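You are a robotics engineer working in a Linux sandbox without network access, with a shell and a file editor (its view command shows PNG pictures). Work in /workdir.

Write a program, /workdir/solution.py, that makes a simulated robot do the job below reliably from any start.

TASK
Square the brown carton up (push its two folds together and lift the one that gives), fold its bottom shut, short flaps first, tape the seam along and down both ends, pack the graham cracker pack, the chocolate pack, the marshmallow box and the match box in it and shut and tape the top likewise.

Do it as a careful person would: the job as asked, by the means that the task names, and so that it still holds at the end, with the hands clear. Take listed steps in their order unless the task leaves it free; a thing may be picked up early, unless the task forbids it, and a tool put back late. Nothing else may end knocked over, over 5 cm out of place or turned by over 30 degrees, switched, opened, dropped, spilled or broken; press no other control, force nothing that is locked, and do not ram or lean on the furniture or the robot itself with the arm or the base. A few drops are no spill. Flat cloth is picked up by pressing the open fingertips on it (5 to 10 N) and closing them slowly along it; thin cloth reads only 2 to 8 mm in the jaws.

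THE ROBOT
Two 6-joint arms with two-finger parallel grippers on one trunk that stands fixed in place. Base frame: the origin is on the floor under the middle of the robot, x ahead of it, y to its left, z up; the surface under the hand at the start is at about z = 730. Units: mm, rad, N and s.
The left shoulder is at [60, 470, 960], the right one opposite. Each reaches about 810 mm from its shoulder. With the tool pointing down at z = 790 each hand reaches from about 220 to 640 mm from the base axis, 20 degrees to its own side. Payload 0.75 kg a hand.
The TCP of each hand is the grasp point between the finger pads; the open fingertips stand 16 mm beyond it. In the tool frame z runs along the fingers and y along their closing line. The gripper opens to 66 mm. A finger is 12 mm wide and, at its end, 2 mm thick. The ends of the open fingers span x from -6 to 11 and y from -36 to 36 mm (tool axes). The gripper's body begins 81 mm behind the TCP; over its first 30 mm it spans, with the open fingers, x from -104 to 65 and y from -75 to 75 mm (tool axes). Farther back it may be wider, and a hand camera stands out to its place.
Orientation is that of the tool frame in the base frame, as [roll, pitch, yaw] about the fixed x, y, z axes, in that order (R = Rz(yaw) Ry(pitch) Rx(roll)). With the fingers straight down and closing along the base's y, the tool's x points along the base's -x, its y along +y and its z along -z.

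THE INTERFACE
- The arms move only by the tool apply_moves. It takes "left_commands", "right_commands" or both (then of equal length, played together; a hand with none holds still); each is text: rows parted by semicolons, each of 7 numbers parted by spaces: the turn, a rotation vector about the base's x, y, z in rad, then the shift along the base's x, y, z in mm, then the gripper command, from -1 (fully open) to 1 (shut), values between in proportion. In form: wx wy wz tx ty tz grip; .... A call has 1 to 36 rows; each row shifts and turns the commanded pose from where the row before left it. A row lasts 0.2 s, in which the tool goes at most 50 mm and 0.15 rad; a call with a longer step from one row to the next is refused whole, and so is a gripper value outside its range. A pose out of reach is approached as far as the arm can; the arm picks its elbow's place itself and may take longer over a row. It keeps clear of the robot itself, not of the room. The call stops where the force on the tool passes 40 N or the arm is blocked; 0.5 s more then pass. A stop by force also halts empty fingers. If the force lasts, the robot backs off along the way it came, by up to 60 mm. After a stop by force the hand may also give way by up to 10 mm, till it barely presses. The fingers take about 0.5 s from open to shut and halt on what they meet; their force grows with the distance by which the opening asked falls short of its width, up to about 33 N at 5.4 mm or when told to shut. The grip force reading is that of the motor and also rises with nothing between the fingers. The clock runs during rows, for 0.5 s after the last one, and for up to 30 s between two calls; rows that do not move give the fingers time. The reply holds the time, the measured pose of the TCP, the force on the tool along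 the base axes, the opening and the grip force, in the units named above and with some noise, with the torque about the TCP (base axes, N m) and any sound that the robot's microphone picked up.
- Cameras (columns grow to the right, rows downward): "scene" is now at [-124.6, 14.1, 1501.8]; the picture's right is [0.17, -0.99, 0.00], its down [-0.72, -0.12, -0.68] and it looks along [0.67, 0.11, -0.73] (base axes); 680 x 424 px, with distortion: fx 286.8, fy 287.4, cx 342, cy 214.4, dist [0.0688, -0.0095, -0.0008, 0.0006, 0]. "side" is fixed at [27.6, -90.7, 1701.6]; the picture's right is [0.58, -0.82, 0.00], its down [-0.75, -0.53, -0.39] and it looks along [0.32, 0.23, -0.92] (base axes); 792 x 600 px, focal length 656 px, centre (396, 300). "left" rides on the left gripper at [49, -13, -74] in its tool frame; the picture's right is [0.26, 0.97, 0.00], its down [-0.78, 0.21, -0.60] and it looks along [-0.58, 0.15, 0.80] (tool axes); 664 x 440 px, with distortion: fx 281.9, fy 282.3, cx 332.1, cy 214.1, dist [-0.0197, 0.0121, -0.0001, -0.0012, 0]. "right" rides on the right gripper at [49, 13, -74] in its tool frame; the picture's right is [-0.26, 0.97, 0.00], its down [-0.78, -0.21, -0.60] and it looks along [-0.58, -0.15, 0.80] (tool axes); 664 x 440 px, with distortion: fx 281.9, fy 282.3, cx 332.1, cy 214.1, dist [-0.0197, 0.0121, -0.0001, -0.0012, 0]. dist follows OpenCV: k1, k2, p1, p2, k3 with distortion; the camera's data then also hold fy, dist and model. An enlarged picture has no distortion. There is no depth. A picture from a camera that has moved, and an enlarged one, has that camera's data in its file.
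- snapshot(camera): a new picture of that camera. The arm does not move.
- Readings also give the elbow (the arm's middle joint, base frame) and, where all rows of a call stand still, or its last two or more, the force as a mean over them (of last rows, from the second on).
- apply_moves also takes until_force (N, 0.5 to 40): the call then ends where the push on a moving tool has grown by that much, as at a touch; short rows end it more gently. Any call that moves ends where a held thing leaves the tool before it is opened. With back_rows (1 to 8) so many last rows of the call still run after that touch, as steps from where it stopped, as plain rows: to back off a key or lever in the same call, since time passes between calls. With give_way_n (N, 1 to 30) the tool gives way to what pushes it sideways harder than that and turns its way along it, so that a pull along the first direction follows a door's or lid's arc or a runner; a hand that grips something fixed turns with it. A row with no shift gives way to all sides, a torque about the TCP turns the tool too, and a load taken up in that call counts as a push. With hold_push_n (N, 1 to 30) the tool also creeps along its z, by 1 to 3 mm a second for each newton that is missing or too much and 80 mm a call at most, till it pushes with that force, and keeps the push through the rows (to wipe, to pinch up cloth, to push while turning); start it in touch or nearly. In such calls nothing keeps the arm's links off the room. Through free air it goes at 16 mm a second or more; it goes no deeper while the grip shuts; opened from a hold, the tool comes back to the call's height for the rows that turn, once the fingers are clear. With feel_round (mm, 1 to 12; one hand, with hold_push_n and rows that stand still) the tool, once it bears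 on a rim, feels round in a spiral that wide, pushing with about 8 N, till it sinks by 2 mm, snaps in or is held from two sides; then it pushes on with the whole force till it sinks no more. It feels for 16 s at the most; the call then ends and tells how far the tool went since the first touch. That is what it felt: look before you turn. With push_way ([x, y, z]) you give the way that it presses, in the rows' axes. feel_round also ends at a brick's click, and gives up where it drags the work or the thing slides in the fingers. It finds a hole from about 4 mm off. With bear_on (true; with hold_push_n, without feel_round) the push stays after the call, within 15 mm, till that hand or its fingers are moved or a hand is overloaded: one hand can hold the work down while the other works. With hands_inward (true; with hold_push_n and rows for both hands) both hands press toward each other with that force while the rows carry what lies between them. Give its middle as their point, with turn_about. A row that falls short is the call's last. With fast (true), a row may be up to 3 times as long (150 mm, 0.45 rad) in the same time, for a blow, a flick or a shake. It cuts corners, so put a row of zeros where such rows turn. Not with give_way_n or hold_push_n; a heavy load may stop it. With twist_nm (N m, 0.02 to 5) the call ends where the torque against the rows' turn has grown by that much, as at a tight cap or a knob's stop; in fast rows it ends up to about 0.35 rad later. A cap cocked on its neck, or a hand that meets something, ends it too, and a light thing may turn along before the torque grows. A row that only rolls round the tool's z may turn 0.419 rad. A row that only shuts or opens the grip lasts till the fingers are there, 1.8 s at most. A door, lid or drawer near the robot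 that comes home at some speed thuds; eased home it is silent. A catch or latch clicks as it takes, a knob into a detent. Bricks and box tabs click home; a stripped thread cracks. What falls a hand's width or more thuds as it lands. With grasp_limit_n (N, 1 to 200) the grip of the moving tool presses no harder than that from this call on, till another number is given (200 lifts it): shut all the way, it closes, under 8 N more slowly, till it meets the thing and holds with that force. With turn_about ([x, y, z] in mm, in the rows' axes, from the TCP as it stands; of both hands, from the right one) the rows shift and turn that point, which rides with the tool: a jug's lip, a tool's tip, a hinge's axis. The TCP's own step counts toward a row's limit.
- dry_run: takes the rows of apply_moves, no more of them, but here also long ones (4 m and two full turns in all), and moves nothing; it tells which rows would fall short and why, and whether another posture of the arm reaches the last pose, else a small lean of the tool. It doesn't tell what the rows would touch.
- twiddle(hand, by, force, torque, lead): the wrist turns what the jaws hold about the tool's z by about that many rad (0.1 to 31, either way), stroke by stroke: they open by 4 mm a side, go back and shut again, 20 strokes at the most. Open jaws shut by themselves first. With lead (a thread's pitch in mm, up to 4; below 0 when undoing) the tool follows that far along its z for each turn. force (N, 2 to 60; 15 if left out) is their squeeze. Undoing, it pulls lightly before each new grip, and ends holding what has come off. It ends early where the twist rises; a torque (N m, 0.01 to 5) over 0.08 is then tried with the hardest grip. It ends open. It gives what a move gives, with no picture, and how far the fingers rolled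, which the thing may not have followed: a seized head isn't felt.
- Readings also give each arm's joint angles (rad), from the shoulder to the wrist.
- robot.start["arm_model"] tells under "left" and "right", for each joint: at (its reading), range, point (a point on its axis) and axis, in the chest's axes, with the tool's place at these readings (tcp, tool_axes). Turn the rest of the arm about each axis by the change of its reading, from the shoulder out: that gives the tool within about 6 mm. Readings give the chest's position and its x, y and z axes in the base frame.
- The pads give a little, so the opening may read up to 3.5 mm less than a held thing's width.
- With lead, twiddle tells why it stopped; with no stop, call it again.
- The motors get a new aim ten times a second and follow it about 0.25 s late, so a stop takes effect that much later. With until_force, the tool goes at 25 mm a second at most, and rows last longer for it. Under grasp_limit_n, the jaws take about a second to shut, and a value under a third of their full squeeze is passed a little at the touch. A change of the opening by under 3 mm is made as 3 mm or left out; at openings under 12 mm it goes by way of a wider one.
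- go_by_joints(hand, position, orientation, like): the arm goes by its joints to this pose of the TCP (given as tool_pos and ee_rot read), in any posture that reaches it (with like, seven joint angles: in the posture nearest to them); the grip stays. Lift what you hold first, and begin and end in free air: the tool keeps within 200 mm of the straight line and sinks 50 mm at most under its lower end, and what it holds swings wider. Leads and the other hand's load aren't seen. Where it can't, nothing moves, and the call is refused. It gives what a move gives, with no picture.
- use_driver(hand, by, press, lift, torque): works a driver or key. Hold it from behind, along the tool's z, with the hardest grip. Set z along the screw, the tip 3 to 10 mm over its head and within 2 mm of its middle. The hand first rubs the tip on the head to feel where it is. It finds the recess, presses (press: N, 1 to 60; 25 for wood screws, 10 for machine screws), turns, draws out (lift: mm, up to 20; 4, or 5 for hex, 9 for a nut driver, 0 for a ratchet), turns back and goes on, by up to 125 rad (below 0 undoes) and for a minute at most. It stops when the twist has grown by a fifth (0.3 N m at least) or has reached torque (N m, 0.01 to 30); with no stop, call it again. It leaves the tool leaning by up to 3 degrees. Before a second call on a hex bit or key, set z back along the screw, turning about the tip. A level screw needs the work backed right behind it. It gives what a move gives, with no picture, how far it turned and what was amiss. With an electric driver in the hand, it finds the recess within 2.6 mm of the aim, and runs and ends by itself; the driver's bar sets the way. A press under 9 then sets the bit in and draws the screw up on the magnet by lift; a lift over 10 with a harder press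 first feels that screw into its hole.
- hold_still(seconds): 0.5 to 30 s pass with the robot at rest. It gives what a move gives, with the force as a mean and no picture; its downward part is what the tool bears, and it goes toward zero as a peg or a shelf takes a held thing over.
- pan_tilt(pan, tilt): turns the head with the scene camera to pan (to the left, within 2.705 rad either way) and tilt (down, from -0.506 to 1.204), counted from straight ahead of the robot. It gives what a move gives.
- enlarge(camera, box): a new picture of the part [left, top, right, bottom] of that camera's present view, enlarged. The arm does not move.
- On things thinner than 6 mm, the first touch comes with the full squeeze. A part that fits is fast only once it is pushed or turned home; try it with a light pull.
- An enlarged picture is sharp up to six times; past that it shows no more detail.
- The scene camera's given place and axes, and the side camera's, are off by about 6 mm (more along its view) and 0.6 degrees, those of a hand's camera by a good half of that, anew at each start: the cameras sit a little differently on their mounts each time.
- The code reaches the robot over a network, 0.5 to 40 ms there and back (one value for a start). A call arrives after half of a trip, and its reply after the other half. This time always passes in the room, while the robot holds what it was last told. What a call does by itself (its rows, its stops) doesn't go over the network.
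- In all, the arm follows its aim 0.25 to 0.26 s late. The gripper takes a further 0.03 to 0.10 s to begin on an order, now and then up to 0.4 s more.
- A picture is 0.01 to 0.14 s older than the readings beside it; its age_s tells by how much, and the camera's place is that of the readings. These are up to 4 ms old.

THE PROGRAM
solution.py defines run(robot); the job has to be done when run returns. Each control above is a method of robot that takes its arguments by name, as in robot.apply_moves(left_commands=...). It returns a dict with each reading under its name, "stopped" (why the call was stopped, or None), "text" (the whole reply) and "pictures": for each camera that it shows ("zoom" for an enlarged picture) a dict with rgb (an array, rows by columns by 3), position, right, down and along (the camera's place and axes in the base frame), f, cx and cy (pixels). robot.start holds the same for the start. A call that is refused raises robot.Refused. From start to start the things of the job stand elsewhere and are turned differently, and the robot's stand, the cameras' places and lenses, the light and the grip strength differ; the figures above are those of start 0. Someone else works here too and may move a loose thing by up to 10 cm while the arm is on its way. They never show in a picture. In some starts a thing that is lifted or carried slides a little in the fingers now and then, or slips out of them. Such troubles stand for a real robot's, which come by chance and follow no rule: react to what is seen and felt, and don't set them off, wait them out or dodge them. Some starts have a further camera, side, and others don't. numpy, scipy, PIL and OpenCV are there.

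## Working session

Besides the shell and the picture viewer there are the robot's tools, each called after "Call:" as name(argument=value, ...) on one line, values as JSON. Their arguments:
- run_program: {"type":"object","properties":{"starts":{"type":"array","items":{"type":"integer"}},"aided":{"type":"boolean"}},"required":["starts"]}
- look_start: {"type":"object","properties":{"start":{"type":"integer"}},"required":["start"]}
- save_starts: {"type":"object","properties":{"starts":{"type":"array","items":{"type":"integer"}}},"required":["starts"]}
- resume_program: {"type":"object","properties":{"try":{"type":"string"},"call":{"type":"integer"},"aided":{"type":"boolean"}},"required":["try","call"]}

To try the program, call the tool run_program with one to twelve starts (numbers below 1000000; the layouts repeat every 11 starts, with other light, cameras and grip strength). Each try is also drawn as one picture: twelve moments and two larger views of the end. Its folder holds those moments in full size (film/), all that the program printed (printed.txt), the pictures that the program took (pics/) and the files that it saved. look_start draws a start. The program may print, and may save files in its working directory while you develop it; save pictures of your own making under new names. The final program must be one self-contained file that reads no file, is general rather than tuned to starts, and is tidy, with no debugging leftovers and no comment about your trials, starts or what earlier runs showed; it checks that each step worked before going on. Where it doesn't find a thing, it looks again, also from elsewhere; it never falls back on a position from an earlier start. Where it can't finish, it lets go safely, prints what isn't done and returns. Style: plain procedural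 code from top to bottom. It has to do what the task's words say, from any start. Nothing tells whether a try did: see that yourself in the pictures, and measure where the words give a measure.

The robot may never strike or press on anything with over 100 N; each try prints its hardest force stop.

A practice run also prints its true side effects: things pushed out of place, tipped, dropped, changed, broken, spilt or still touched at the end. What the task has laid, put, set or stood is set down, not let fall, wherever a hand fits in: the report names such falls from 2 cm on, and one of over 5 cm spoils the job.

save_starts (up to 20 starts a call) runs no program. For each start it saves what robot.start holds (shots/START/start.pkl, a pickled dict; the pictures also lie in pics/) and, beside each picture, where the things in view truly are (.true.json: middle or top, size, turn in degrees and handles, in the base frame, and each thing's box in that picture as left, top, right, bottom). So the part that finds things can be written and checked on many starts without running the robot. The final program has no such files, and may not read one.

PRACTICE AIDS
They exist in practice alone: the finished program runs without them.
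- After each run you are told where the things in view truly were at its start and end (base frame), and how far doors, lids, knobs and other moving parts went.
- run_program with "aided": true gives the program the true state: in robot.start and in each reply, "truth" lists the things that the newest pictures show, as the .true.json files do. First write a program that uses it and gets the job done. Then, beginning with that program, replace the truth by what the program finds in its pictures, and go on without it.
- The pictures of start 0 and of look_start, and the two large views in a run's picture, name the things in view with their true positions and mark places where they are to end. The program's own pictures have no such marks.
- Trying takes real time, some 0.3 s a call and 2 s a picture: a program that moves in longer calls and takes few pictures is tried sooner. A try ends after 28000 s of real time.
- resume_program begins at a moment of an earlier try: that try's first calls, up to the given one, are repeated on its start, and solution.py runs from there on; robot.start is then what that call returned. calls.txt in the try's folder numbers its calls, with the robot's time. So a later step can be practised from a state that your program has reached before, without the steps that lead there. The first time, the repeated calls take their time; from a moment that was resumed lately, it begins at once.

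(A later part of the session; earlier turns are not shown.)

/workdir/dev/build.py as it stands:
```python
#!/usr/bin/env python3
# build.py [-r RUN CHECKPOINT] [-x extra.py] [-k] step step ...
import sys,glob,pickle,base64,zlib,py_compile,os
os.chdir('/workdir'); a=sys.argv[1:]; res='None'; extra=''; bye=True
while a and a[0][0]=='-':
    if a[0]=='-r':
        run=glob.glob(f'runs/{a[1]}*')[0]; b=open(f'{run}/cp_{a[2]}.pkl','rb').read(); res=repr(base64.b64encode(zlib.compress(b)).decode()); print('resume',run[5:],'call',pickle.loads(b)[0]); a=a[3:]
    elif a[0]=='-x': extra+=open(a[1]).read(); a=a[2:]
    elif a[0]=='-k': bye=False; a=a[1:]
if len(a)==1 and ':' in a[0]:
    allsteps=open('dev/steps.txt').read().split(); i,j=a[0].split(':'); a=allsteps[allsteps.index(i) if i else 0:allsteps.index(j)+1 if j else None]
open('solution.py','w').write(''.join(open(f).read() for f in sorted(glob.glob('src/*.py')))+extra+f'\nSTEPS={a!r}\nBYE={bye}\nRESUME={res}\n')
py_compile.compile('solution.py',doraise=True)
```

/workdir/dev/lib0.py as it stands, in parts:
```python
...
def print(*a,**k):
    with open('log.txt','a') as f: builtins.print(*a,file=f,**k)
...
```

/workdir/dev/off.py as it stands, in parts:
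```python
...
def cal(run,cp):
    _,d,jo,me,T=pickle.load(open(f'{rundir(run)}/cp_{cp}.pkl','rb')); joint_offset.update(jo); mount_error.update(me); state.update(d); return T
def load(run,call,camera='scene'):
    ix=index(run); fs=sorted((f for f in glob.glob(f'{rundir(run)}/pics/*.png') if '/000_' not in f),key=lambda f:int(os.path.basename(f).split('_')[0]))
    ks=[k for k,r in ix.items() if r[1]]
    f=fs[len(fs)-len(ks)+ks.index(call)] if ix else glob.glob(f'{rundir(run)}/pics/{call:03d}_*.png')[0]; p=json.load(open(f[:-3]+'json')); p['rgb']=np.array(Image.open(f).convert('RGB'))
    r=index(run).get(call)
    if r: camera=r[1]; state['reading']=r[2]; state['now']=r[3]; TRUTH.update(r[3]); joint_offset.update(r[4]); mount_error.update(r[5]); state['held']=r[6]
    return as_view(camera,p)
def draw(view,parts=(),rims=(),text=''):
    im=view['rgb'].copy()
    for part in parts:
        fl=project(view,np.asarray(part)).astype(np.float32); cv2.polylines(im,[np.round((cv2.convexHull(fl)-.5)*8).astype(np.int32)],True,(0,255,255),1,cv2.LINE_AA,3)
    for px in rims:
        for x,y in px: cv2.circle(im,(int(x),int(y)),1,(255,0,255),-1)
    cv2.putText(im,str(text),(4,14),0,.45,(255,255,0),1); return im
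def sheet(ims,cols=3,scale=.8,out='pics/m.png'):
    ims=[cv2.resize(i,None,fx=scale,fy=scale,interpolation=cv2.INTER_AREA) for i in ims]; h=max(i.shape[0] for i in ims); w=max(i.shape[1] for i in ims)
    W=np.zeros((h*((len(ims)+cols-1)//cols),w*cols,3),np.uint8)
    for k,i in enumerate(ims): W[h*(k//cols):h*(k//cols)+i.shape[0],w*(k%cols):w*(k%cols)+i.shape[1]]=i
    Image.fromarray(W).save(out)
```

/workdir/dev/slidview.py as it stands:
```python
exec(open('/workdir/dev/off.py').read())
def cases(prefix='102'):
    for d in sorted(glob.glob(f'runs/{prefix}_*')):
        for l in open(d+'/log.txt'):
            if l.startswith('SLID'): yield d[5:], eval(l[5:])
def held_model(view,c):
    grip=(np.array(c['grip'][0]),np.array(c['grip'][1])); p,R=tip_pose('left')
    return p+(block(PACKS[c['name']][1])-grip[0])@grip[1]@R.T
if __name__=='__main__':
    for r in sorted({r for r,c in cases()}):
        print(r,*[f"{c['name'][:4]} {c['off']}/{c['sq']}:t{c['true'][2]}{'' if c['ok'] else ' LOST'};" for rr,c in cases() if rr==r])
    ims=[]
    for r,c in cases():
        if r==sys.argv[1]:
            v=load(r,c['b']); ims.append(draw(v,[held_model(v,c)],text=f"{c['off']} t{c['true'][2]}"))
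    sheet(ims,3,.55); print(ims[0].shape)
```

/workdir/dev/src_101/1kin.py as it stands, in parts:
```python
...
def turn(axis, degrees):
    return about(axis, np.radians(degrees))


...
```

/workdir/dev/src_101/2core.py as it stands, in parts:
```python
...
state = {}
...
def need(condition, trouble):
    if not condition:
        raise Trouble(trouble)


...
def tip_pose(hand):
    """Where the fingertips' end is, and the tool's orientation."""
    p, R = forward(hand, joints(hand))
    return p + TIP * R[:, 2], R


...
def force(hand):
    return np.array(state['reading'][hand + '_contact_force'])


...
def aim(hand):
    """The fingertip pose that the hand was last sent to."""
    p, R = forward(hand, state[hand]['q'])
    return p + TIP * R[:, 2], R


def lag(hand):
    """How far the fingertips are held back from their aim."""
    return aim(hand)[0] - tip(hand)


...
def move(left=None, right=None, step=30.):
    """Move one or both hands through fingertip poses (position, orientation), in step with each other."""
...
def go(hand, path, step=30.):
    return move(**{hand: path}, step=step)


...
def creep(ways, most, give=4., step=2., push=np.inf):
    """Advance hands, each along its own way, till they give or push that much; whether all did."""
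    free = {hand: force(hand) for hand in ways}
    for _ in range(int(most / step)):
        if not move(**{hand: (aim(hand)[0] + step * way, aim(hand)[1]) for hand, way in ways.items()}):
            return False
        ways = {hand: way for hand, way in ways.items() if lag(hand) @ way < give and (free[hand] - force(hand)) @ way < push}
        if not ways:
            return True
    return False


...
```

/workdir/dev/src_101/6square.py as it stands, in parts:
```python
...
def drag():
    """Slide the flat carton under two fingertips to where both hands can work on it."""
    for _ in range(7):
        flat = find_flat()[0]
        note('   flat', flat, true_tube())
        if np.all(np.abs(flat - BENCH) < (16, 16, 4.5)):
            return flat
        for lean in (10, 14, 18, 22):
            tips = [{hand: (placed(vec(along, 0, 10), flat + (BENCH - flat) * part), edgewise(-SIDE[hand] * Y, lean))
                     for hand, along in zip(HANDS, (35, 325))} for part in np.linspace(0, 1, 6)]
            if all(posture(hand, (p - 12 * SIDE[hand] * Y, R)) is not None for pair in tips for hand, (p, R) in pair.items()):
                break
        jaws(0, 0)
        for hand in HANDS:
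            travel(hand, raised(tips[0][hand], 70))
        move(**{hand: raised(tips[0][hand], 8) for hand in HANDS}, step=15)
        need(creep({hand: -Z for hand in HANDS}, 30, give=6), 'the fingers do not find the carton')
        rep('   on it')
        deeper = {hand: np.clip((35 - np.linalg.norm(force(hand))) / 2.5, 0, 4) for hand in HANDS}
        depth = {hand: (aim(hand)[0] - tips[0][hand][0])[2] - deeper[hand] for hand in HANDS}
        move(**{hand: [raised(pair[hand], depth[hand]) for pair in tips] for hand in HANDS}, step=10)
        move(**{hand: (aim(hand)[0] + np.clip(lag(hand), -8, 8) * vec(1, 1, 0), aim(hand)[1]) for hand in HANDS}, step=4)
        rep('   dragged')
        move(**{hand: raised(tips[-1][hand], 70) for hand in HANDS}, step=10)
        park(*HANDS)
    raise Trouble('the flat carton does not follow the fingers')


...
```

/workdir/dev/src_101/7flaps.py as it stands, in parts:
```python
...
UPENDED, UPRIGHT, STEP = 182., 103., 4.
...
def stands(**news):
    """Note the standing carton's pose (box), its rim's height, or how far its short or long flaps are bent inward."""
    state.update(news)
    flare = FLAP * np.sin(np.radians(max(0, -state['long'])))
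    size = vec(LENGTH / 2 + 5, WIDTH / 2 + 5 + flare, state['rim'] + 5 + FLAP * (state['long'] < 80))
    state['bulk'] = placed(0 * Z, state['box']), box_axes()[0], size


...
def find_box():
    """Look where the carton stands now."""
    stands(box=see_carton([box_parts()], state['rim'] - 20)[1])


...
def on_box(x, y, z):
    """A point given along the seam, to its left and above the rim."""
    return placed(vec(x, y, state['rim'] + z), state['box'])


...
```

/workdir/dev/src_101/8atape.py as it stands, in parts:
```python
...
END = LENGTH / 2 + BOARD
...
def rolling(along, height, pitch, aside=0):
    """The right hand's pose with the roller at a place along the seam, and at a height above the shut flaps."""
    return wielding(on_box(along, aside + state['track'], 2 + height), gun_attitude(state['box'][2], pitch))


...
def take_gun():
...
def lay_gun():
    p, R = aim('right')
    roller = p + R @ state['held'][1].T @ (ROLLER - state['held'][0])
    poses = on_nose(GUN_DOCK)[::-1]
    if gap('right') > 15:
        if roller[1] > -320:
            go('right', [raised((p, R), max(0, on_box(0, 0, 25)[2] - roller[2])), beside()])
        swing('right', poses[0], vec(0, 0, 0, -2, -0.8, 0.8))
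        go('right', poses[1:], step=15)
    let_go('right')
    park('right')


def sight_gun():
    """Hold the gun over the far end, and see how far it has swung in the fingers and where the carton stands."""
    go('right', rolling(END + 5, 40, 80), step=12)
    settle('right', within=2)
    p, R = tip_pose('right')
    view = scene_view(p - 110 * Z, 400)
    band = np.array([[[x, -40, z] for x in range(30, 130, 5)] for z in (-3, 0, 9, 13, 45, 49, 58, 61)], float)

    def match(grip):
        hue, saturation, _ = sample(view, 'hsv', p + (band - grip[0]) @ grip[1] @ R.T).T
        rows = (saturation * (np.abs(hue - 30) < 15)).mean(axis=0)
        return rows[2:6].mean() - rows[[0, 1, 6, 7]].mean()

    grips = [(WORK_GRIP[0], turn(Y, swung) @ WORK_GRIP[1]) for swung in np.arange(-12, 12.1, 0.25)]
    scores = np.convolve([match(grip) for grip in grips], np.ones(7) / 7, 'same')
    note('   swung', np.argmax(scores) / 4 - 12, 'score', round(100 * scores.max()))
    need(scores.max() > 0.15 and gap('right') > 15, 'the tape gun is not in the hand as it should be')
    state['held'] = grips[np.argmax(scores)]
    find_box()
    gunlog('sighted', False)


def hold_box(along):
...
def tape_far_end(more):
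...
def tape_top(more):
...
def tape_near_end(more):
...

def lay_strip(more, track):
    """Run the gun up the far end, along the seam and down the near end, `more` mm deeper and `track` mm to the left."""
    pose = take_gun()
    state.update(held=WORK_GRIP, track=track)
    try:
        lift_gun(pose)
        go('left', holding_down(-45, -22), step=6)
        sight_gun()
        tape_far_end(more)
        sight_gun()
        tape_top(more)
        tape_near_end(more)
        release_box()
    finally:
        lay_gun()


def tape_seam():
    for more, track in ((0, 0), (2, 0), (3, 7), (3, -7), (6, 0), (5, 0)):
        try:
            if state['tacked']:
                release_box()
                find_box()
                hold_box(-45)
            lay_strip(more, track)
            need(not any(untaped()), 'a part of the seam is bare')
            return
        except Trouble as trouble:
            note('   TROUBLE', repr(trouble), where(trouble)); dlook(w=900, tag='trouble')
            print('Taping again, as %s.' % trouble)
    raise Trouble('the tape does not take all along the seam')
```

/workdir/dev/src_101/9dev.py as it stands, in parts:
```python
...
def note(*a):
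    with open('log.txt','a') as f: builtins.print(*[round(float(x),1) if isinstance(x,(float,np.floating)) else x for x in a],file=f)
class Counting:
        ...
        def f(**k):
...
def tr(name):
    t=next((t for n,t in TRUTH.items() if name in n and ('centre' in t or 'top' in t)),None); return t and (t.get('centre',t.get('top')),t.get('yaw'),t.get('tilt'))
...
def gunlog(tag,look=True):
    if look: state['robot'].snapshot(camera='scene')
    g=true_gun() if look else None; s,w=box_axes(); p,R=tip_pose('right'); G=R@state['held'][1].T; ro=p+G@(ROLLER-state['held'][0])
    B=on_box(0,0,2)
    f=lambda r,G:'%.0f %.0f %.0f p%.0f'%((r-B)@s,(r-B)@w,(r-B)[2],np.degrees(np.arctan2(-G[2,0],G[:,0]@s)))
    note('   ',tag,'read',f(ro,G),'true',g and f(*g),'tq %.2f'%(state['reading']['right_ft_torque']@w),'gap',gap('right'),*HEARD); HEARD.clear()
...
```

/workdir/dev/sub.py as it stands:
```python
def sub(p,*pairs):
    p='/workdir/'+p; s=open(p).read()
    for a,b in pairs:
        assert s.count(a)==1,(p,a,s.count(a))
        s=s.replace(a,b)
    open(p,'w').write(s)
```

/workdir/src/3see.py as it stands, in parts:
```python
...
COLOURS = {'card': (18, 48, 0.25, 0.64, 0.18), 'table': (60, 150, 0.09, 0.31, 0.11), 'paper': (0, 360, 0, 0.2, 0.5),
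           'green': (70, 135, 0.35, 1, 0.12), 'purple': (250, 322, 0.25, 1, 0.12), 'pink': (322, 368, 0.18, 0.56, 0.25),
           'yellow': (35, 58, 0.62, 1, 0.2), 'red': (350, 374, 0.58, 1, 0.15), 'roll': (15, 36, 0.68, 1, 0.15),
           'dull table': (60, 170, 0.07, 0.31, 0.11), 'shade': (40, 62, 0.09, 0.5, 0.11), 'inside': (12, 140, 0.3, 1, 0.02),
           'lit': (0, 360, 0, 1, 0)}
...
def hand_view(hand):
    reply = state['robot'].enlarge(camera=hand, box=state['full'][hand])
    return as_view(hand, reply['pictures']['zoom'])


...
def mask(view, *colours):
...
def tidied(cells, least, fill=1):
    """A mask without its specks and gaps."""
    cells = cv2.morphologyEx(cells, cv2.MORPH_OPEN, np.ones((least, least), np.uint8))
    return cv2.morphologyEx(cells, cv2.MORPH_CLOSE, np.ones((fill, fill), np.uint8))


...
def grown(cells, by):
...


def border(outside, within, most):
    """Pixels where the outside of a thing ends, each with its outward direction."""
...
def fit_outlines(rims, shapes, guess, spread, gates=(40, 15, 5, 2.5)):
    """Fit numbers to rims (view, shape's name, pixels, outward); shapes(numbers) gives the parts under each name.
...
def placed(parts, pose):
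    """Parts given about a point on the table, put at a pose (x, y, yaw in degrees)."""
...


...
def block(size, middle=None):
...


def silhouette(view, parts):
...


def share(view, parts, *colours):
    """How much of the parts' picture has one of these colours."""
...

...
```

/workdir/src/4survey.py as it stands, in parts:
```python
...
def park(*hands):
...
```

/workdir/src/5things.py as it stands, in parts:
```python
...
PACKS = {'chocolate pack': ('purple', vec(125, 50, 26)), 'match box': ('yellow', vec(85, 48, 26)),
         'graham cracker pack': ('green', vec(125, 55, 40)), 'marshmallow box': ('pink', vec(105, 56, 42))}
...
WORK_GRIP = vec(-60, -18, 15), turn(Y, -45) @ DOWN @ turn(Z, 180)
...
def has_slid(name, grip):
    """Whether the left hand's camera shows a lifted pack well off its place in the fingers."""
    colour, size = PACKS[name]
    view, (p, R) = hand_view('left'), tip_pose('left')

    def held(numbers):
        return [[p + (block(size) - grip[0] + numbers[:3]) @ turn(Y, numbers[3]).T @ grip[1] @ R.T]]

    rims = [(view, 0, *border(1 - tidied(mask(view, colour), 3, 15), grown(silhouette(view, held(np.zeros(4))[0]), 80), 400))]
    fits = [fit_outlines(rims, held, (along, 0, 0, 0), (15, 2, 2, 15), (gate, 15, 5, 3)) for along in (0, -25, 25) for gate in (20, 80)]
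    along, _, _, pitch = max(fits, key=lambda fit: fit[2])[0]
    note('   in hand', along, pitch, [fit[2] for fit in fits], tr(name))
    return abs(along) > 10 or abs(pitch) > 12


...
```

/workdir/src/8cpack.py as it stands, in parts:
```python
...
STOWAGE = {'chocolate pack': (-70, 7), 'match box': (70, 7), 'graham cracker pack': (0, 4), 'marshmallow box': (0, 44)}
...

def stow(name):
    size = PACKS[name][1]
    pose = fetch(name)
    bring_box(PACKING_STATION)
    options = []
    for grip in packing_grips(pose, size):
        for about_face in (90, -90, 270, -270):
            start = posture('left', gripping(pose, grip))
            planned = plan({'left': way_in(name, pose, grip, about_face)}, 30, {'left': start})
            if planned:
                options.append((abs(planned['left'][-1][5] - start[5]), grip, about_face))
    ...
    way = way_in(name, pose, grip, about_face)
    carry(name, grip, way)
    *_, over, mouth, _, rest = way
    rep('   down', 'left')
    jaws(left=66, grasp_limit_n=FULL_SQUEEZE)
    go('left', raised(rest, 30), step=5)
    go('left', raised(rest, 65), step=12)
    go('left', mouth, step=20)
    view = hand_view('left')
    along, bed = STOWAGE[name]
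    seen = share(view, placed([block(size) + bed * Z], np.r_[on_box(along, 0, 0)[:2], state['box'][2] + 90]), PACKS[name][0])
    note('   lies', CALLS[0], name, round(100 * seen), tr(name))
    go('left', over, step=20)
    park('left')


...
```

```bash
cd /workdir; cat > /tmp/t1.py <<'E'
exec(open('/workdir/dev/off.py').read())
import re
out={}
for d in sorted(glob.glob('runs/103_*')):
    run=d[5:]; cal(run,'pack'); state['rim']=UPRIGHT; box=None
    for l in open(d+'/log.txt'):
        m=re.search(r'box scene \[([^\]]*)\]',l)
        if m: box=np.array(m[1].split(),float)
        m=re.match(r'   lies (\d+) (.*?) (\d+) \(',l)
        if m:
            v=load(run,int(m[1])); name=m[2]; state['box']=box; size=PACKS[name][1]; along,bed=STOWAGE[name]
            parts=placed([block(size)+bed*Z],np.r_[on_box(along,0,0)[:2],box[2]+90]); ins=silhouette(v,parts)>0
            h,s,b=cv2.split(v['hsv']); first,last,*_=COLOURS[PACKS[name][0]]
            hue=(h-first)%360<=last-first
            out.setdefault(name,[]).append((int(m[3]),round(100*mask(v,PACKS[name][0])[ins].mean()),round(100*(hue&(s>0.1))[ins].mean()),round(100*mask(v,'card','roll')[ins].mean())))
for k,v in out.items(): print(k,v)
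E
python3 -W ignore /tmp/t1.py; grep -n "^SLID" runs/102*/log.txt | cut -c1-100 | head -3; ls dev
```

```text
chocolate pack [(55, 47, 54, 9), (59, 59, 72, 1), (49, 44, 56, 11), (21, 22, 37, 5), (16, 16, 36, 8), (21, 20, 37, 6), (50, 41, 50, 15), (53, 43, 51, 15), (22, 26, 45, 2), (52, 44, 51, 10), (29, 30, 48, 10), (43, 38, 46, 12)]
match box [(87, 77, 77, 24), (92, 90, 96, 11), (91, 91, 98, 8), (91, 88, 95, 11), (89, 87, 89, 19), (91, 92, 98, 6), (92, 90, 94, 6), (83, 80, 81, 23), (83, 81, 87, 24), (89, 84, 86, 12), (84, 83, 90, 21), (89, 86, 89, 10)]
graham cracker pack [(41, 41, 53, 3), (40, 40, 73, 1), (38, 43, 71, 0), (77, 76, 87, 1), (40, 44, 68, 1), (36, 42, 72, 2), (65, 64, 68, 4), (39, 44, 60, 3), (37, 38, 63, 2), (37, 42, 69, 2), (33, 35, 57, 2), (44, 45, 68, 1)]
marshmallow box [(80, 80, 87, 3), (94, 92, 94, 2), (84, 82, 89, 0), (97, 94, 97, 1), (84, 84, 91, 1), (95, 93, 97, 0), (85, 87, 93, 0), (84, 79, 84, 1), (79, 80, 87, 3), (85, 84, 92, 1), (93, 92, 92, 5), (89, 89, 94, 0)]
runs/102_start19/log.txt:9:SLID {'name': 'chocolate pack', 'a': 73, 'b': 75, 'off': 0, 'sq': 8, 'ok'
runs/102_start19/log.txt:14:SLID {'name': 'chocolate pack', 'a': 101, 'b': 103, 'off': 15, 'sq': 8, 
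runs/102_start19/log.txt:19:SLID {'name': 'chocolate pack', 'a': 134, 'b': 136, 'off': 32, 'sq': 16,
build.py
cal1.py
cal2.py
cal3.py
cal4.py
col.py
core.py
dbg.py
e1.py
e10.py
e11.py
e12.py
e13.py
e14.py
e15.py
e16.py
e17.py
e18.py
e19.py
e2.py
e20.py
e21.py
e22.py
e23.py
e24.py
e25.py
e26.py
e27.py
e28.py
e29.py
e3.py
e30.py
e31.py
e32.py
e33.py
e34.py
e35.py
e36.py
e37.py
e4.py
e5.py
e6.py
e7.py
e8.py
e9.py
fetchmap.py
final.py
fit1.py
fit2.py
flip.py
fold.py
geo.py
gn.py
gn2.py
kin.py
last.sh
lay.py
lib0.py
mk.sh
mock.py
mont.py
moves.py
off.py
offshots.py
packset.py
packtest.py
reachmap.py
scan1.py
scan2.py
scenetest.py
slidview.py
sq.py
sq2.py
src_101
steps.txt
stubs.py
sub.py
t1.py
t2.py
tapestat.py
tp.py
two.py
up.py
x1.py
x2.py
x_pull.py
x_slid.py
```

```bash
cd /workdir; cp -r src dev/src_103; cat > /tmp/t2.py <<'E'
exec(open('/workdir/dev/slidview.py').read().split("if __name__")[0])
for r,c in cases():
    if not c['ok']: continue
    try: view=load(r,c['b'])
    except Exception as e: continue
    name=c['name']; grip=(np.array(c['grip'][0]),np.array(c['grip'][1])); colour,size=PACKS[name]; p,R=tip_pose('left')
    def held(numbers):
        return [[p + (block(size) - grip[0] + numbers[:3]) @ turn(Y, numbers[3]).T @ grip[1] @ R.T]]
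    rims = [(view, 0, *border(1 - tidied(mask(view, colour), 3, 15), grown(silhouette(view, held(np.zeros(4))[0]), 80), 400))]
    fits = [fit_outlines(rims, held, (along, 0, 0, 0), (15, 2, 2, 15), (gate, 15, 5, 3)) for along in (0, -25, 25) for gate in (20, 80)]
    a=max(fits,key=lambda f:f[2]); b=max(fits,key=lambda f:f[2]*(1-0.006*abs(f[0][0])))
    print(r,name[:5],c['off'],'tilt',c['true'][2],'best',a[0][[0,3]],a[2],'prior',b[0][[0,3]],b[2])
E
python3 -W ignore /tmp/t2.py 2>&1 | tail -50
```

```text
102_start22 graha 32 tilt 1 best [-32.3  -0.5] 204 prior [ 0.  -0.7] 177
102_start22 marsh 0 tilt 0 best [ 5.3 -0.5] 239 prior [ 5.3 -0.5] 239
102_start22 marsh -15 tilt 0 best [31.5  4.2] 217 prior [19.4 -0.8] 202
102_start22 marsh -32 tilt 0 best [57.5  6.3] 152 prior [ 0.6 -0.2] 121
102_start34 choco 0 tilt 0 best [-0.1 -0.2] 153 prior [-0.1 -0.2] 153
102_start34 choco 15 tilt 0 best [-20.9  -5.6] 172 prior [-20.9  -5.6] 172
102_start34 choco -32 tilt 7 best [30.8  8.9] 212 prior [30.8  8.9] 212
102_start34 match 0 tilt 0 best [-3.9  0.2] 234 prior [-3.9  0.2] 234
102_start34 match 15 tilt 1 best [-16.1  -3.9] 269 prior [-16.1  -3.9] 269
102_start34 graha 0 tilt 0 best [2.1 0.4] 189 prior [2.  0.3] 189
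102_start34 graha 15 tilt 0 best [-13.6  -0.2] 230 prior [-13.6  -0.2] 230
102_start34 marsh 0 tilt 1 best [ 1.  -0.4] 251 prior [ 1.  -0.4] 251
102_start34 marsh 15 tilt 0 best [-14.1  -0.7] 220 prior [-14.1  -0.7] 220
102_start34 marsh -32 tilt 1 best [35.6 -0.8] 250 prior [35.6 -0.8] 250
102_start37 choco 0 tilt 1 best [ 1.6 -1. ] 218 prior [ 1.6 -1. ] 218
102_start37 choco -15 tilt 56 best [14.8 56.8] 270 prior [14.8 56.8] 270
102_start37 choco 32 tilt 1 best [-30.3   1.5] 199 prior [-30.3   1.5] 199
102_start37 match 0 tilt 1 best [1.  0.9] 223 prior [1.  0.9] 223
102_start37 match 15 tilt 0 best [-13.2  -0.3] 308 prior [-13.2  -0.3] 308
102_start37 match 32 tilt 0 best [-35.3  -2.7] 223 prior [-35.3  -2.7] 223
102_start37 graha 0 tilt 0 best [ 0.5 -0. ] 252 prior [ 0.5 -0. ] 252
102_start37 graha -15 tilt 16 best [14.5 15.8] 241 prior [14.5 15.8] 241
102_start37 graha 32 tilt 1 best [-31.5  -0.6] 234 prior [-31.5  -0.6] 234
102_start37 marsh 0 tilt 0 best [-0.3 -0.6] 211 prior [-0.3 -0.6] 211
102_start37 marsh -15 tilt 0 best [16.6 -0.4] 189 prior [16.6 -0.4] 189
102_start37 marsh 32 tilt 0 best [-32.   -1.8] 206 prior [-32.   -1.8] 206
102_start40 choco 0 tilt 0 best [-3.5  1.1] 159 prior [-3.5  1.1] 159
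102_start40 choco 15 tilt 0 best [-14.1   0.6] 167 prior [-14.1   0.6] 167
102_start40 choco 32 tilt 0 best [-36.1  -1. ] 177 prior [-36.1  -1. ] 177
102_start40 match 0 tilt 0 best [3.5 3.2] 241 prior [3.5 3.2] 241
102_start40 match 15 tilt 0 best [-12.2  -0.8] 294 prior [-12.2  -0.8] 294
102_start40 match 32 tilt 0 best [-30.8   0.6] 301 prior [-30.8   0.6] 301
102_start40 graha 0 tilt 1 best [ 1.5 -0.8] 180 prior [ 1.5 -0.8] 180
102_start40 graha -15 tilt 0 best [16.2  0.4] 256 prior [16.2  0.3] 256
102_start40 graha 32 tilt 1 best [-31.9  -1.4] 208 prior [-0.  -1.6] 171
102_start40 marsh 0 tilt 0 best [1.1 0. ] 240 prior [1.1 0. ] 240
102_start40 marsh -15 tilt 0 best [15.7 -1. ] 219 prior [15.7 -1. ] 219
102_start40 marsh 32 tilt 0 best [-33.8  -1.4] 200 prior [-33.8  -1.4] 200
102_start42 choco 0 tilt 1 best [ 2.6 -0.1] 191 prior [ 2.6 -0.1] 191
102_start42 choco -15 tilt 19 best [13.9 18.1] 179 prior [13.9 18.1] 179
102_start42 choco -32 tilt 0 best [33.1  1.2] 218 prior [33.1  1.2] 218
102_start42 match 0 tilt 0 best [0.6 0.4] 315 prior [0.6 0.4] 315
102_start42 match -15 tilt 1 best [16.9  0.7] 274 prior [16.9  0.7] 274
102_start42 match 32 tilt 2 best [-35.    0.4] 218 prior [-35.    0.4] 218
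102_start42 graha 0 tilt 1 best [-0.  -0.1] 261 prior [-0.  -0.1] 261
102_start42 graha -15 tilt 0 best [17.7  0.5] 213 prior [17.7  0.5] 213
102_start42 graha 32 tilt 1 best [-27.6   0.5] 232 prior [-27.6   0.5] 232
102_start42 marsh 0 tilt 0 best [-0.5  0.3] 292 prior [-0.5  0.3] 292
102_start42 marsh 15 tilt 1 best [-10.   -1.3] 299 prior [-10.   -1.3] 299
102_start42 marsh 32 tilt 0 best [-32.   -1.3] 278 prior [-32.   -1.3] 278
```

```bash
cd /workdir; awk '/== insist\(square/,/== insist\(stand/' runs/103_start53/log.txt | cut -c1-230 | head -30; grep -h "on it" runs/10[13]_*/log.txt | grep " r tip" | sed 's/gap[0-9.]*//g' | awk '{print}' | cut -c1-170 | head -30
```

```text
== insist(square) call 124 t 193.1
   flat [342.3 123.3 -93.9] [344.  128.8 -93.   -1.    0. ]
   on it l tip[339.2  87.1 740.6] err[-0.7 -1.3  6.6] F[-5.  8. 15.] gap0.0 r tip[ 319.  -198.9  740.3] err[-1.4  2.   6.3] F[ -8. -10.  21.] gap0.0
   STOP stopped in row 4 (right hand): the force on the tool passed its limit at 40 N (the readings are from after the stop); the commanded pose is now the measured one [[-0.89, 0.67, 1.66, -0.18, 0.67, -2.33], [0.72, 0.46, 2.1, 0
   dragged l tip[346.6  81.1 742.3] err[ 0.7 -0.3  1.2] F[-2.  3. -1.] gap0.0 r tip[ 324.2 -198.2  741. ] err[-0.3  0.3  0.1] F[-1. -0. -1.] gap0.0
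   flat [345.1 126.2 -92.7] [347.  128.9 -92.   -1.    0. ]
   on it l tip[344.7  90.5 740.4] err[ 1.2 -0.7  6.4] F[-6. 11. 19.] gap0.0 r tip[ 328.5 -197.4  740.4] err[-1.2  1.1  6.4] F[-10. -10.  21.] gap0.0
   dragged l tip[385.   15.  741.3] err[ 8.  -1.5 11.3] F[ 7. -4.  4.] gap0.0 r tip[ 389.6 -270.5  740.6] err[ 9.9  6.9 10.5] F[6. 6. 5.] gap0.0
   flat [381.4  49.2 -88.7] [383.   54.9 -88.   -1.    0. ]
   table l tip[382.   68.5 732.6] err[ 1.  -1.7  4.6] F[-4.  6. 10.] gap0.0 r tip[ 391.5 -326.8  742.4] err[1.6 0.  4.4] F[-12.  -4.  16.] gap65.5
   folds l tip[382.4  68.4 732.6] err[ 1.4 -1.8  4.6] F[-6.  8. 12.] gap0.0 r tip[ 391.5 -297.5  752.9] err[ 2.4 -5.7  0.5] F[ -5. -10.   4.] gap66.1
   height 10.5 span 395.9
   24 l tip[388.1  68.6 732.6] err[6.9 9.4 4.6] F[-1.  9.  7.] gap0.0 r tip[ 396.8 -286.8  805.4] err[  5.9 -15.9  -1.3] F[ -1. -18.   1.] gap66.1
   span -6.1
   90 l tip[388.7  71.9 733.6] err[7.6 6.8 2.2] F[-0.  7.  1.] gap0.0 r tip[ 392.3 -135.2  906. ] err[ 4.5  2.4 15.7] F[-3. -5. 15.] gap65.2
   135 l tip[379.5 240.7 948.3] err[2.4 0.5 0.3] F[-0. -0. -4.] gap0.0 r tip[387.5 -22.4 859.2] err[2.2 2.5 6.9] F[-5. -8.  8.] gap65.8
   tube [385.9  62.7 -89.1  92. ] [1.1 2.  0.4 0.7] 126 246 true [389.  67. -89.  -1.   0.]
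== insist(stand_up) call 205 t 332.2
   on it l tip[401.6 107.4 738.8] err[-1.6 -2.6  6.8] F[-6.  5. 10.]  r tip[ 454.  -172.9  742.3] err[1.1 2.8 8.3] F[-11.  -9.  21.] 
   on it l tip[336.9  91.8 738.1] err[-1.1 -2.3  6.1] F[-9. 12. 15.]  r tip[ 446.2 -173.5  742.5] err[0.6 1.7 6.5] F[-6. -6. 13.] 
   on it l tip[393.3  52.9 739.7] err[-0.4 -2.7  7.7] F[-5. 10. 12.]  r tip[ 374.5 -232.7  741.2] err[0.3 1.  7.2] F[-10.  -9.  23.] 
   on it l tip[480.2 -14.9 743.8] err[ 2.2 -3.7  7.8] F[-1.  1.  9.]  r tip[ 342.6 -260.3  740.3] err[4.1 5.1 6.3] F[-10.  -8.  21.] 
   on it l tip[401.3  18.3 741.8] err[-0.3 -2.9  7.8] F[-7.  9. 11.]  r tip[ 385.2 -268.4  740.5] err[ 0.1 -0.   6.5] F[-10.  -7.  22.] 
   on it l tip[404.2  69.9 740.1] err[-0.2 -2.9  6.1] F[-8.  8. 12.]  r tip[ 413.6 -214.4  742.5] err[0.3 2.7 6.5] F[-7. -6. 18.] 
   on it l tip[400.7 106.1 736.9] err[-0.9 -1.4  6.9] F[-13.  14.  16.]  r tip[ 453.1 -175.6  740.9] err[0.7 2.4 6.9] F[-6. -7. 16.] 
   on it l tip[332.   82.7 736.9] err[-2.6 -4.5  6.9] F[-6.  8. 12.]  r tip[ 489.7 -156.7  742.5] err[0.1 1.2 6.5] F[-2. -3. 12.] 
   on it l tip[387.2  13.7 741.4] err[-1.4 -2.4  7.4] F[-6. 10. 12.]  r tip[ 413.8 -274.5  740.3] err[-1.7 -1.8  6.3] F[-12.  -8.  22.] 
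   on it l tip[478.9 -11.2 742.3] err[ 3.4 -2.5  6.3] F[-5.  8.  5.]  r tip[ 338.1 -260.3  739.3] err[0.6 3.4 7.3] F[-12. -11.  25.] 
   on it l tip[408.1  18.5 741.2] err[ 1.4 -3.3  7.2] F[-5.  8. 12.]  r tip[ 384.4 -265.7  739.2] err[-0.9  1.7  7.2] F[-15. -12.  26.] 
   on it l tip[348.3  59.7 737. ] err[-1.3 -2.6  7. ] F[-10.  12.  14.]  r tip[ 467.  -200.   740.9] err[1.7 3.7 6.9] F[-6. -6. 16.] 
   on it l tip[403.4 104.2 735.9] err[ 2.3 -2.3  7.9] F[-8. 11. 14.]  r tip[ 452.1 -176.3  741.2] err[1.4 3.  7.2] F[-9. -8. 14.] 
   on it l tip[384.8 121.  738.6] err[ 0.2 -0.8  6.6] F[-6.  8. 14.]  r tip[ 392.2 -167.9  741.2] err[0.3 0.3 7.2] F[-8. -9. 23.] 
   on it l tip[458.5  87.9 739. ] err[ 2.  -3.7  7. ] F[-4.  3.  8.]  r tip[ 458.9 -196.8  741.1] err[1.3 1.7 7.1] F[-8. -6. 15.] 
   on it l tip[328.1  84.7 736.5] err[-2.7 -3.7  6.5] F[-8. 11. 15.]  r tip[ 489.6 -153.6  741.2] err[1.9 1.9 7.2] F[-3. -5. 10.] 
   on it l tip[389.8  10.4 739.4] err[-0.  -4.3  7.4] F[-3.  4. 10.]  r tip[ 419.4 -273.3  740.6] err[1.7 0.6 6.6] F[-10.  -6.  18.] 
   on it l tip[389.9  53.5 740.2] err[-3.3 -0.6  6.2] F[-8.  8. 11.]  r tip[ 370.2 -233.2  740. ] err[-0.7  1.8  6. ] F[-8. -9. 23.] 
   on it l tip[332.6  87.7 736.2] err[ 0.7 -2.9  6.2] F[-10.  15.  21.]  r tip[ 492.1 -152.8  745.8] err[ 1.7 -0.5  7.8] F[-0. -4.  9.] 
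   on it l tip[391.6  14.  738.3] err[ 0.8 -2.5  6.3] F[-8. 11. 12.]  r tip[ 422.4 -271.9  744.3] err[-1.  -0.3  6.3] F[-6. -5. 21.] 
   on it l tip[477.8 -15.4 744.4] err[ 3.  -4.2  8.4] F[-4.  5.  9.]  r tip[ 339.8 -261.7  740.5] err[2.9 4.6 6.5] F[-9. -7. 18.] 
   on it l tip[398.6  16.6 741.4] err[-0.4 -1.9  7.4] F[-5.  8. 11.]  r tip[ 382.1 -270.3  741.2] err[0.1 0.7 7.2] F[-10.  -9.  22.] 
   on it l tip[343.8  59.4 738.7] err[-0.4 -1.5  6.7] F[-6.  9. 12.]  r tip[ 464.6 -201.4  742. ] err[0.9 1.9 6. ] F[-4. -4. 13.] 
   on it l tip[402.8  71.6 739.5] err[ 1.8 -1.2  7.5] F[-8. 11. 12.]  r tip[ 411.2 -216.3  741. ] err[0.4 0.7 7. ] F[-8. -8. 24.] 
   on it l tip[403.7 106.9 740.3] err[ 1.3 -2.1  6.3] F[-5.  6. 10.]  r tip[ 454.1 -175.4  740.3] err[-0.2  1.   6.3] F[-11.  -9.  20.] 
   on it l tip[380.9 123.2 737.6] err[-1.9 -0.5  7.6] F[-9. 11. 19.]  r tip[ 391.  -165.7  741.3] err[0.  0.5 7.3] F[ -8. -10.  19.] 
   on it l tip[452.1  94.5 739.1] err[ 1.9 -2.8  7.1] F[-8.  8. 10.]  r tip[ 401.4 -187.8  740.1] err[-0.8  0.9  6.1] F[-10.  -9.  19.] 
   on it l tip[336.2  88.2 737.6] err[-1.1 -3.7  7.6] F[-7. 11. 18.]  r tip[ 448.8 -174.3  741.4] err[1.2 1.9 7.4] F[-6. -6. 13.] 
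   on it l tip[392.5  67.8 739.8] err[ 0.3 -2.6  7.8] F[-3.  3.  9.]  r tip[ 397.1 -217.7  740.8] err[-1.7  1.8  6.8] F[-10.  -9.  18.] 
   on it l tip[339.2  87.1 740.6] err[-0.7 -1.3  6.6] F[-5.  8. 15.]  r tip[ 319.  -198.9  740.3] err[-1.4  2.   6.3] F[ -8. -10.  21.] 
```

```bash
cd /workdir; cat dev/sub.py; cat > /tmp/ed.py <<'E'
exec(open('/workdir/dev/sub.py').read())
sub('/workdir/src/2core.py',
('''    free = {hand: force(hand) for hand in ways}
    for _ in range(int(most / step)):
        if not move(**{hand: (aim(hand)[0] + step * way, aim(hand)[1]) for hand, way in ways.items()}):
            return False
        ways = {hand: way for hand, way in ways.items() if lag(hand) @ way < give and (free[hand] - force(hand)) @ way < push}
        if not ways:
''','''    free, going = {hand: force(hand) for hand in ways}, ways
    for _ in range(int(most / step)):
        if not move(**{hand: (aim(hand)[0] + step * way, aim(hand)[1]) for hand, way in going.items()}):
            return False
        going = {hand: way for hand, way in ways.items() if lag(hand) @ way < give and (free[hand] - force(hand)) @ way < push}
        if not going:
'''))
sub('/workdir/src/6square.py',('(35 - np.linalg.norm(force(hand))) / 2.5','(35 - np.linalg.norm(force(hand))) / 4'))
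sub('/workdir/src/5things.py',
("    along, _, _, pitch = max(fits, key=lambda fit: fit[2])[0]\n","    along, _, _, pitch = max(fits, key=lambda fit: fit[2] - 0.4 * abs(fit[0][0]))[0]\n"),
("return abs(along) > 10 or abs(pitch) > 12","return abs(along) > 11 or abs(pitch) > 12"))
sub('/workdir/src/8cpack.py',
('''    view = hand_view('left')
    along, bed = STOWAGE[name]
    seen = share(view, placed([block(size) + bed * Z], np.r_[on_box(along, 0, 0)[:2], state['box'][2] + 90]), PACKS[name][0])
    note('   lies', CALLS[0], name, round(100 * seen), tr(name))
    go('left', over, step=20)
    park('left')
''','''    (along, bed), box = STOWAGE[name], state['box']
    seen = share(hand_view('left'), placed([block(size) + bed * Z], np.r_[on_box(along, 0, 0)[:2], box[2] + 90]), colour)
    note('   lies', CALLS[0], name, round(100 * seen), tr(name))
    go('left', over, step=20)
    park('left')
    find_box()
    need(seen > 0.03 and np.abs(state['box'] - box).max() < 50, 'the %s is not in the carton' % name)
'''),
('''def stow(name):
    size = PACKS[name][1]
''','''def stow(name):
    colour, size = PACKS[name]
'''))
sub('/workdir/src/8atape.py',
('''    p, R = aim('right')
    roller = p + R @ state['held'][1].T''','''    p, R = aim('right')
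    state.update(held=WORK_GRIP, track=0)
    roller = p + R @ state['held'][1].T'''),
('''    """Hold the gun over the far end, and see how far it has swung in the fingers and where the carton stands."""
    go('right', rolling(END + 5, 40, 80), step=12)
''','''    """Hold the gun over the far end, and see where the carton stands; returns how far the gun has swung in the fingers."""
    need(any(go('right', rolling(END + out, 40, 80), step=12) for out in (5, 15)), 'the tape gun does not come up')
'''),
('''    grips = [(WORK_GRIP[0], turn(Y, swung) @ WORK_GRIP[1]) for swung in np.arange(-12, 12.1, 0.25)]
''','''    swings = np.arange(-14, 14.1, 0.25)
    grips = [(WORK_GRIP[0], turn(Y, swung) @ WORK_GRIP[1]) for swung in swings]
'''),
("np.argmax(scores) / 4 - 12,","swings[np.argmax(scores)],"),
('''    gunlog('sighted', False)
''','''    gunlog('sighted', False)
    return swings[np.argmax(scores)]
'''),
('''def lay_strip(more, track):
    """Run the gun up the far end, along the seam and down the near end, `more` mm deeper and `track` mm to the left."""
    pose = take_gun()
    state.update(held=WORK_GRIP, track=track)
''','''def lay_strip(more, track, slant):
    """Run the gun up the far end, along the seam and down the near end.

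    It goes `more` mm deeper and `track` mm to the left: on the far end `slant` mm more so, on the near end that much less."""
    pose = take_gun()
    state.update(held=WORK_GRIP, track=track)
'''),
('''        sight_gun()
        tape_far_end(more)
        sight_gun()
        tape_top(more)
        tape_near_end(more)
''','''        # Pressed on an end, the gun gives sideways, and the more so the more it sags in the fingers.
        slant += 3.5 - 1.5 * np.clip(sight_gun(), -5, 2)
        state['track'] = track + slant
        tape_far_end(more / 2)
        state['track'] = track
        sight_gun()
        tape_top(more)
        state['track'] = track - slant
        tape_near_end(more)
'''),
('''    for more, track in ((0, 0), (2, 0), (3, 7), (3, -7), (6, 0), (5, 0)):
''','''    for way in ((0, 0, 0), (2, 0, 6), (3, 6, 0), (3, -6, 0), (5, 0, 11), (6, 0, 0), (4, 0, -7)):
'''),
("lay_strip(more, track)\n            need","lay_strip(*way)\n            need"))
E
python3 /tmp/ed.py; python3 dev/build.py : ; time python3 -W ignore dev/mock.py all q 2>&1 | tail -15
```

```text
def sub(p,*pairs):
    p='/workdir/'+p; s=open(p).read()
    for a,b in pairs:
        assert s.count(a)==1,(p,a,s.count(a))
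        s=s.replace(a,b)
    open(p,'w').write(s)
   tight: take/l r584 j0.11 d58; carry/l r594 j0.09 d58; fold_short/r r588 j0.27 d204; set_upright/r r589 j0.24 d15; stow/l r594 j0.10 d85;
4 ok 470 moves 1085.8 s
   tight: take/l r583 j0.15 d46; carry/l r594 j0.09 d46; fold_short/r r588 j0.27 d204; set_upright/r r589 j0.24 d15; stow/l r594 j0.10 d85;
5 ok 461 moves 1070.1 s
   tight: slide/l r358 j0.59 d15; carry/l r594 j0.14 d25; fold_short/r r588 j0.27 d204; set_upright/r r589 j0.24 d15; stow/l r594 j0.15 d85;
6 ok 456 moves 1057.6 s
   tight: carry/l r594 j0.14 d29; fold_short/r r588 j0.27 d204; set_upright/r r589 j0.24 d15; stow/l r594 j0.15 d85;
7 ok 456 moves 1065.4 s
   tight: take/l r586 j0.13 d25; carry/l r594 j0.09 d38; fold_short/r r588 j0.27 d204; set_upright/r r589 j0.24 d15; stow/l r594 j0.10 d85;
8 ok 441 moves 1048.5 s
   tight: fold_short/r r588 j0.27 d204; set_upright/r r589 j0.24 d15; carry/l r594 j0.14 d38; stow/l r594 j0.15 d85;
9 ok 457 moves 1057.7 s
   tight: take/l r584 j0.11 d31; carry/l r594 j0.13 d38; fold_short/r r588 j0.27 d204; set_upright/r r589 j0.24 d15; stow/l r594 j0.15 d85;
10 ok 455 moves 1056.9 s
   tight: take/l r572 j0.12 d55; carry/l r594 j0.02 d55; relay/l r588 j0.05 d324; fold_short/r r588 j0.27 d204; set_upright/r r589 j0.24 d15; stow/l r594 j0.15 d85;Traceback (most recent call last):
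  File "/tmp/ed.py", line 2, in <module>
    sub('/workdir/src/2core.py',
    ~~~^^^^^^^^^^^^^^^^^^^^^^^^^
    ('''    free = {hand: force(hand) for hand in ways}
    ^^^^^^^^^^^^^^^^^^^^^^^^^^^^^^^^^^^^^^^^^^^^^^^^^^^
    ...<10 lines>...
            if not going:
            ^^^^^^^^^^^^^
    '''))
    ^^^^^
  File "<string>", line 2, in sub
FileNotFoundError: [Errno 2] No such file or directory: '/workdir//workdir/src/2core.py'

real	1m37.011s
user	1m35.316s
sys	0m3.507s
```

```bash
cd /workdir; sed -i "s#'/workdir/src/#'src/#" /tmp/ed.py; python3 /tmp/ed.py && python3 dev/build.py : ; cat dev/stubs.py;  python3 -W ignore dev/mock.py 8 q 2>&1 | tail -15
```

```text
def fit_outlines(rims,shapes,guess,spread,gates=None):
    shapes(np.asarray(guess,float)); return np.asarray(guess,float),np.asarray(spread,float)*.02,200*len(rims)
def calibrate(views,flat): return np.r_[flat,np.zeros(30)],np.zeros(33),200*len(views)
def rim(*a,**k): return np.zeros((100,2)),np.zeros((100,2))
W={n:np.r_[t['centre'][:2],t['yaw']] for n,t in T.items() if 'yaw' in t and 'centre' in t}
W['flat']=np.r_[placed(-115*X,W['brown carton'])[:2],W['brown carton'][2]]; seen={}
def find_flat():
    seen['flat']=seen.get('flat',0)+1
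    return (BENCH+eval(__import__('os').environ.get('OFF','0')) if seen.get('dragged') else W['flat']),scene_view(vec(400,-60,TABLE),900)
def locate(model,view,guess): return np.asarray(guess,float)
def find_gun(): return seen.get('gun',W['red tape gun'])
def find_pack(name): seen['pack']=name; return W[name],scene_view(vec(400,-60,TABLE),900)
def best_spots(view,pose,size,spots,most):
    ok=lambda s: all(cv2.rotatedRectangleIntersection((tuple(s[:2]),tuple(size[:2]+(30,36)),s[2]),(tuple(W[n][:2]),tuple(PACKS[n][1][:2]),W[n][2]))[0]==0 for n in PACKS if n!=seen['pack'])
    return sorted((s for s in spots if most==1 or ok(s)),key=lambda s:np.linalg.norm(s-pose)+200*(not ok(s)))
def share(view,parts,*c):
    p=np.asarray(parts)[0]; r=cv2.minAreaRect(p[:,:2].astype(np.float32))
    return float(all(cv2.rotatedRectangleIntersection(r,(tuple(W[n][:2]),tuple(PACKS[n][1][:2]),W[n][2]))[0]==0 for n in PACKS))
def creep(ways,most,give=4.,step=2.):
    if give==6: seen['dragged']=1
    move(**{h:(aim(h)[0]+w*min(most/2,14),aim(h)[1]) for h,w in ways.items()}); return True
_need=need
def need(c,t):
    if not c and not any(k in t for k in ('missed','did not get to','do not give','does not take','slipped')): _need(c,t)
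_let=let_go; _take=take
def take(hand,model,pose,grip,*a,**k): seen['grip']=grip; return _take(hand,model,pose,grip,*a,**k)
def let_go(hand,*a,**k):
    p,R=aim(hand); K=R@seen['grip'][1].T; pose=np.r_[(p-K@seen['grip'][0])[:2],np.degrees(np.arctan2(K[1,0],K[0,0]))]
    if hand=='right': seen['gun']=pose
    else: W[seen['pack']]=pose
    _let(hand,*a,**k)
_play=play
def play(planned,**k):
    import inspect
    fn=next(f.function for f in inspect.stack(0)[1:] if f.function not in('move','go','shift','travel','swing','creep','park','let_go','<lambda>'))
    for h,qs_ in planned.items():
        for q in qs_:
            p,R=forward(h,q); d=np.linalg.norm(p-WRIST*R[:,2]-SHOULDER[h]); m=min((q-JOINT_LOW).min(),(JOINT_HIGH-q).min()); hull=p+HAND_HULL@R.T
            deck=np.maximum(hull[:,0]-DECK_FRONT,hull[:,2]-DECK_TOP).min()
            o=REACH.setdefault((fn,h[0]),[0,9,999]); o[:]=max(o[0],d),min(o[1],m),min(o[2],deck)
    if 'q' in __import__('sys').argv: note('      ',fn,*[(h[0],round(np.linalg.norm(forward(h,v[-1])[0]-WRIST*forward(h,v[-1])[1][:,2]-SHOULDER[h])),np.round(v[-1],2).tolist()) for h,v in planned.items()])
    return _play(planned,**k)
REACH={}
def true_gun(): return None
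if 'gun home' in state: seen['gun']=GUN_DOCK
def bare(*a): return False
def sight_gun():
    go('right', rolling(END + 5, 40, 80), step=12)
_share=share
def share(view,parts,*c): return 0. if len(parts)==5 else _share(view,parts,*c)
_lag=lag
def lag(hand):
    import inspect
    if inspect.stack(0)[1].function=='excess': return -SIDE[hand]*Y*max(0,88-np.linalg.norm(aim('left')[0]-aim('right')[0])/2)
    return _lag(hand)

def see_carton(shapes,height):
    state['view']=scene_view(placed(height*Z,state['box']),680)
    fn=[f.function for f in __import__('inspect').stack(0)]
    k=next((k for k in ('stand_up','tip_over','set_upright') if k in fn),None); seen[k]=seen.get(k,-1)+1
    return (0 if len(shapes)==1 else seen[k] if k!='set_upright' else 1-seen[k]),np.asarray(state['box'],float)
def moved(): pass

def table_top(view,height=0): return (PLAN[...,0]>float(__import__('os').environ.get('EDGE',230))).astype(np.uint8)
def fit_carton(*a): return None
_gap=gap
def gap(hand): return 22. if __import__('inspect').stack(0)[1].function=='lay_gun' else _gap(hand)
_shift=shift
def shift(hand,by,step=30.):
    if __import__('inspect').stack(0)[1].function=='slide' and by[2]==0: W[seen['pack']]=W[seen['pack']]+.88*by; seen.pop('dragged',0) if 0 else 0
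    return _shift(hand,by,step)
def creep(ways,most,give=4.,step=2.,push=0):
    if give==6: seen['dragged']=1
    move(**{h:(aim(h)[0]+w*min(most/2,14),aim(h)[1]) for h,w in ways.items()}); return True
for _n,_v in eval(__import__('os').environ.get('PUT','{}')).items(): W[next(n for n in W if n.startswith(_n))]=vec(*_v)
_go=go
def go(hand,path,step=30.):
    if __import__('inspect').stack(0)[1].function=='slide' and step==6:
        W[seen['pack']]=W[seen['pack']]+.88*(path[0]-aim('left')[0])*vec(1,1,0)
    return _go(hand,path,step)
def has_slid(*a): return False
8 ['FAILED TypeError("\'>=\' not supported between instances of \'NoneType\' and \'int\'") _clip:115 < _wrapit:46 < _wrapfunc:54 < clip:2330 < lay_strip:1571 < tape_seam:1591 < <module>:1'] 135 moves 392.5 s
   tight: fold_short/r r588 j0.29 d208;
```

```bash
cd /workdir; python3 - <<'E'
exec(open('/workdir/dev/sub.py').read())
sub('dev/stubs.py',("    go('right', rolling(END + 5, 40, 80), step=12)\n","    go('right', rolling(END + 5, 40, 80), step=12)\n    return float(__import__('os').environ.get('SW',0))\n"),
("def bare(*a): return False","def bare(*a):\n    seen['bare']=seen.get('bare',0)+1\n    return 'BARE' in __import__('os').environ and (seen['bare']-1)//3%7<6"),
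("return 0. if len(parts)==5 else","return 0. if len(parts)==5 else 1. if __import__('inspect').stack(0)[1].function=='stow' else"))
E
python3 -W ignore dev/mock.py 8 2>&1 | tail -3;  (BARE=1 SW=-5 EDGE=290 python3 -W ignore dev/mock.py 8 2>&1 | tail -3 | cut -c1-900) & (BARE=1 SW=2 python3 -W ignore dev/mock.py 8 2>&1 | tail -3 | cut -c1-900); wait
```

```text
8 ok 441 moves 1048.9 s
   tight: fold_short/r r588 j0.27 d204; set_upright/r r589 j0.24 d15; carry/l r594 j0.14 d38; stow/l r594 j0.15 d85;
Taping again, as a part of the seam is bare.
8 ok 1293 moves 3394.5 s
   tight: fold_short/r r588 j0.27 d204; sight_gun/r r585 j0.66 d291; tape_far_end/r r596 j0.49 d219; set_upright/r r589 j0.24 d15; carry/l r594 j0.14 d38; stow/l r594 j0.15 d85;
Taping again, as a part of the seam is bare.
8 ok 1293 moves 3392.7 s
   tight: fold_short/r r588 j0.27 d204; set_upright/r r589 j0.24 d15; carry/l r594 j0.14 d38; stow/l r594 j0.15 d85;
```

```bash
cd /workdir; cat > /tmp/t3.py <<'E'
exec(open('/workdir/dev/off.py').read())
cal('103_start49','tape_seam2')
ims=[draw(load('103_start49',c),text=c) for c in (1190,1209,1210,1221)]
sheet(ims,2,.9)
E
python3 -W ignore /tmp/t3.py
```

```text
(no output)
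```

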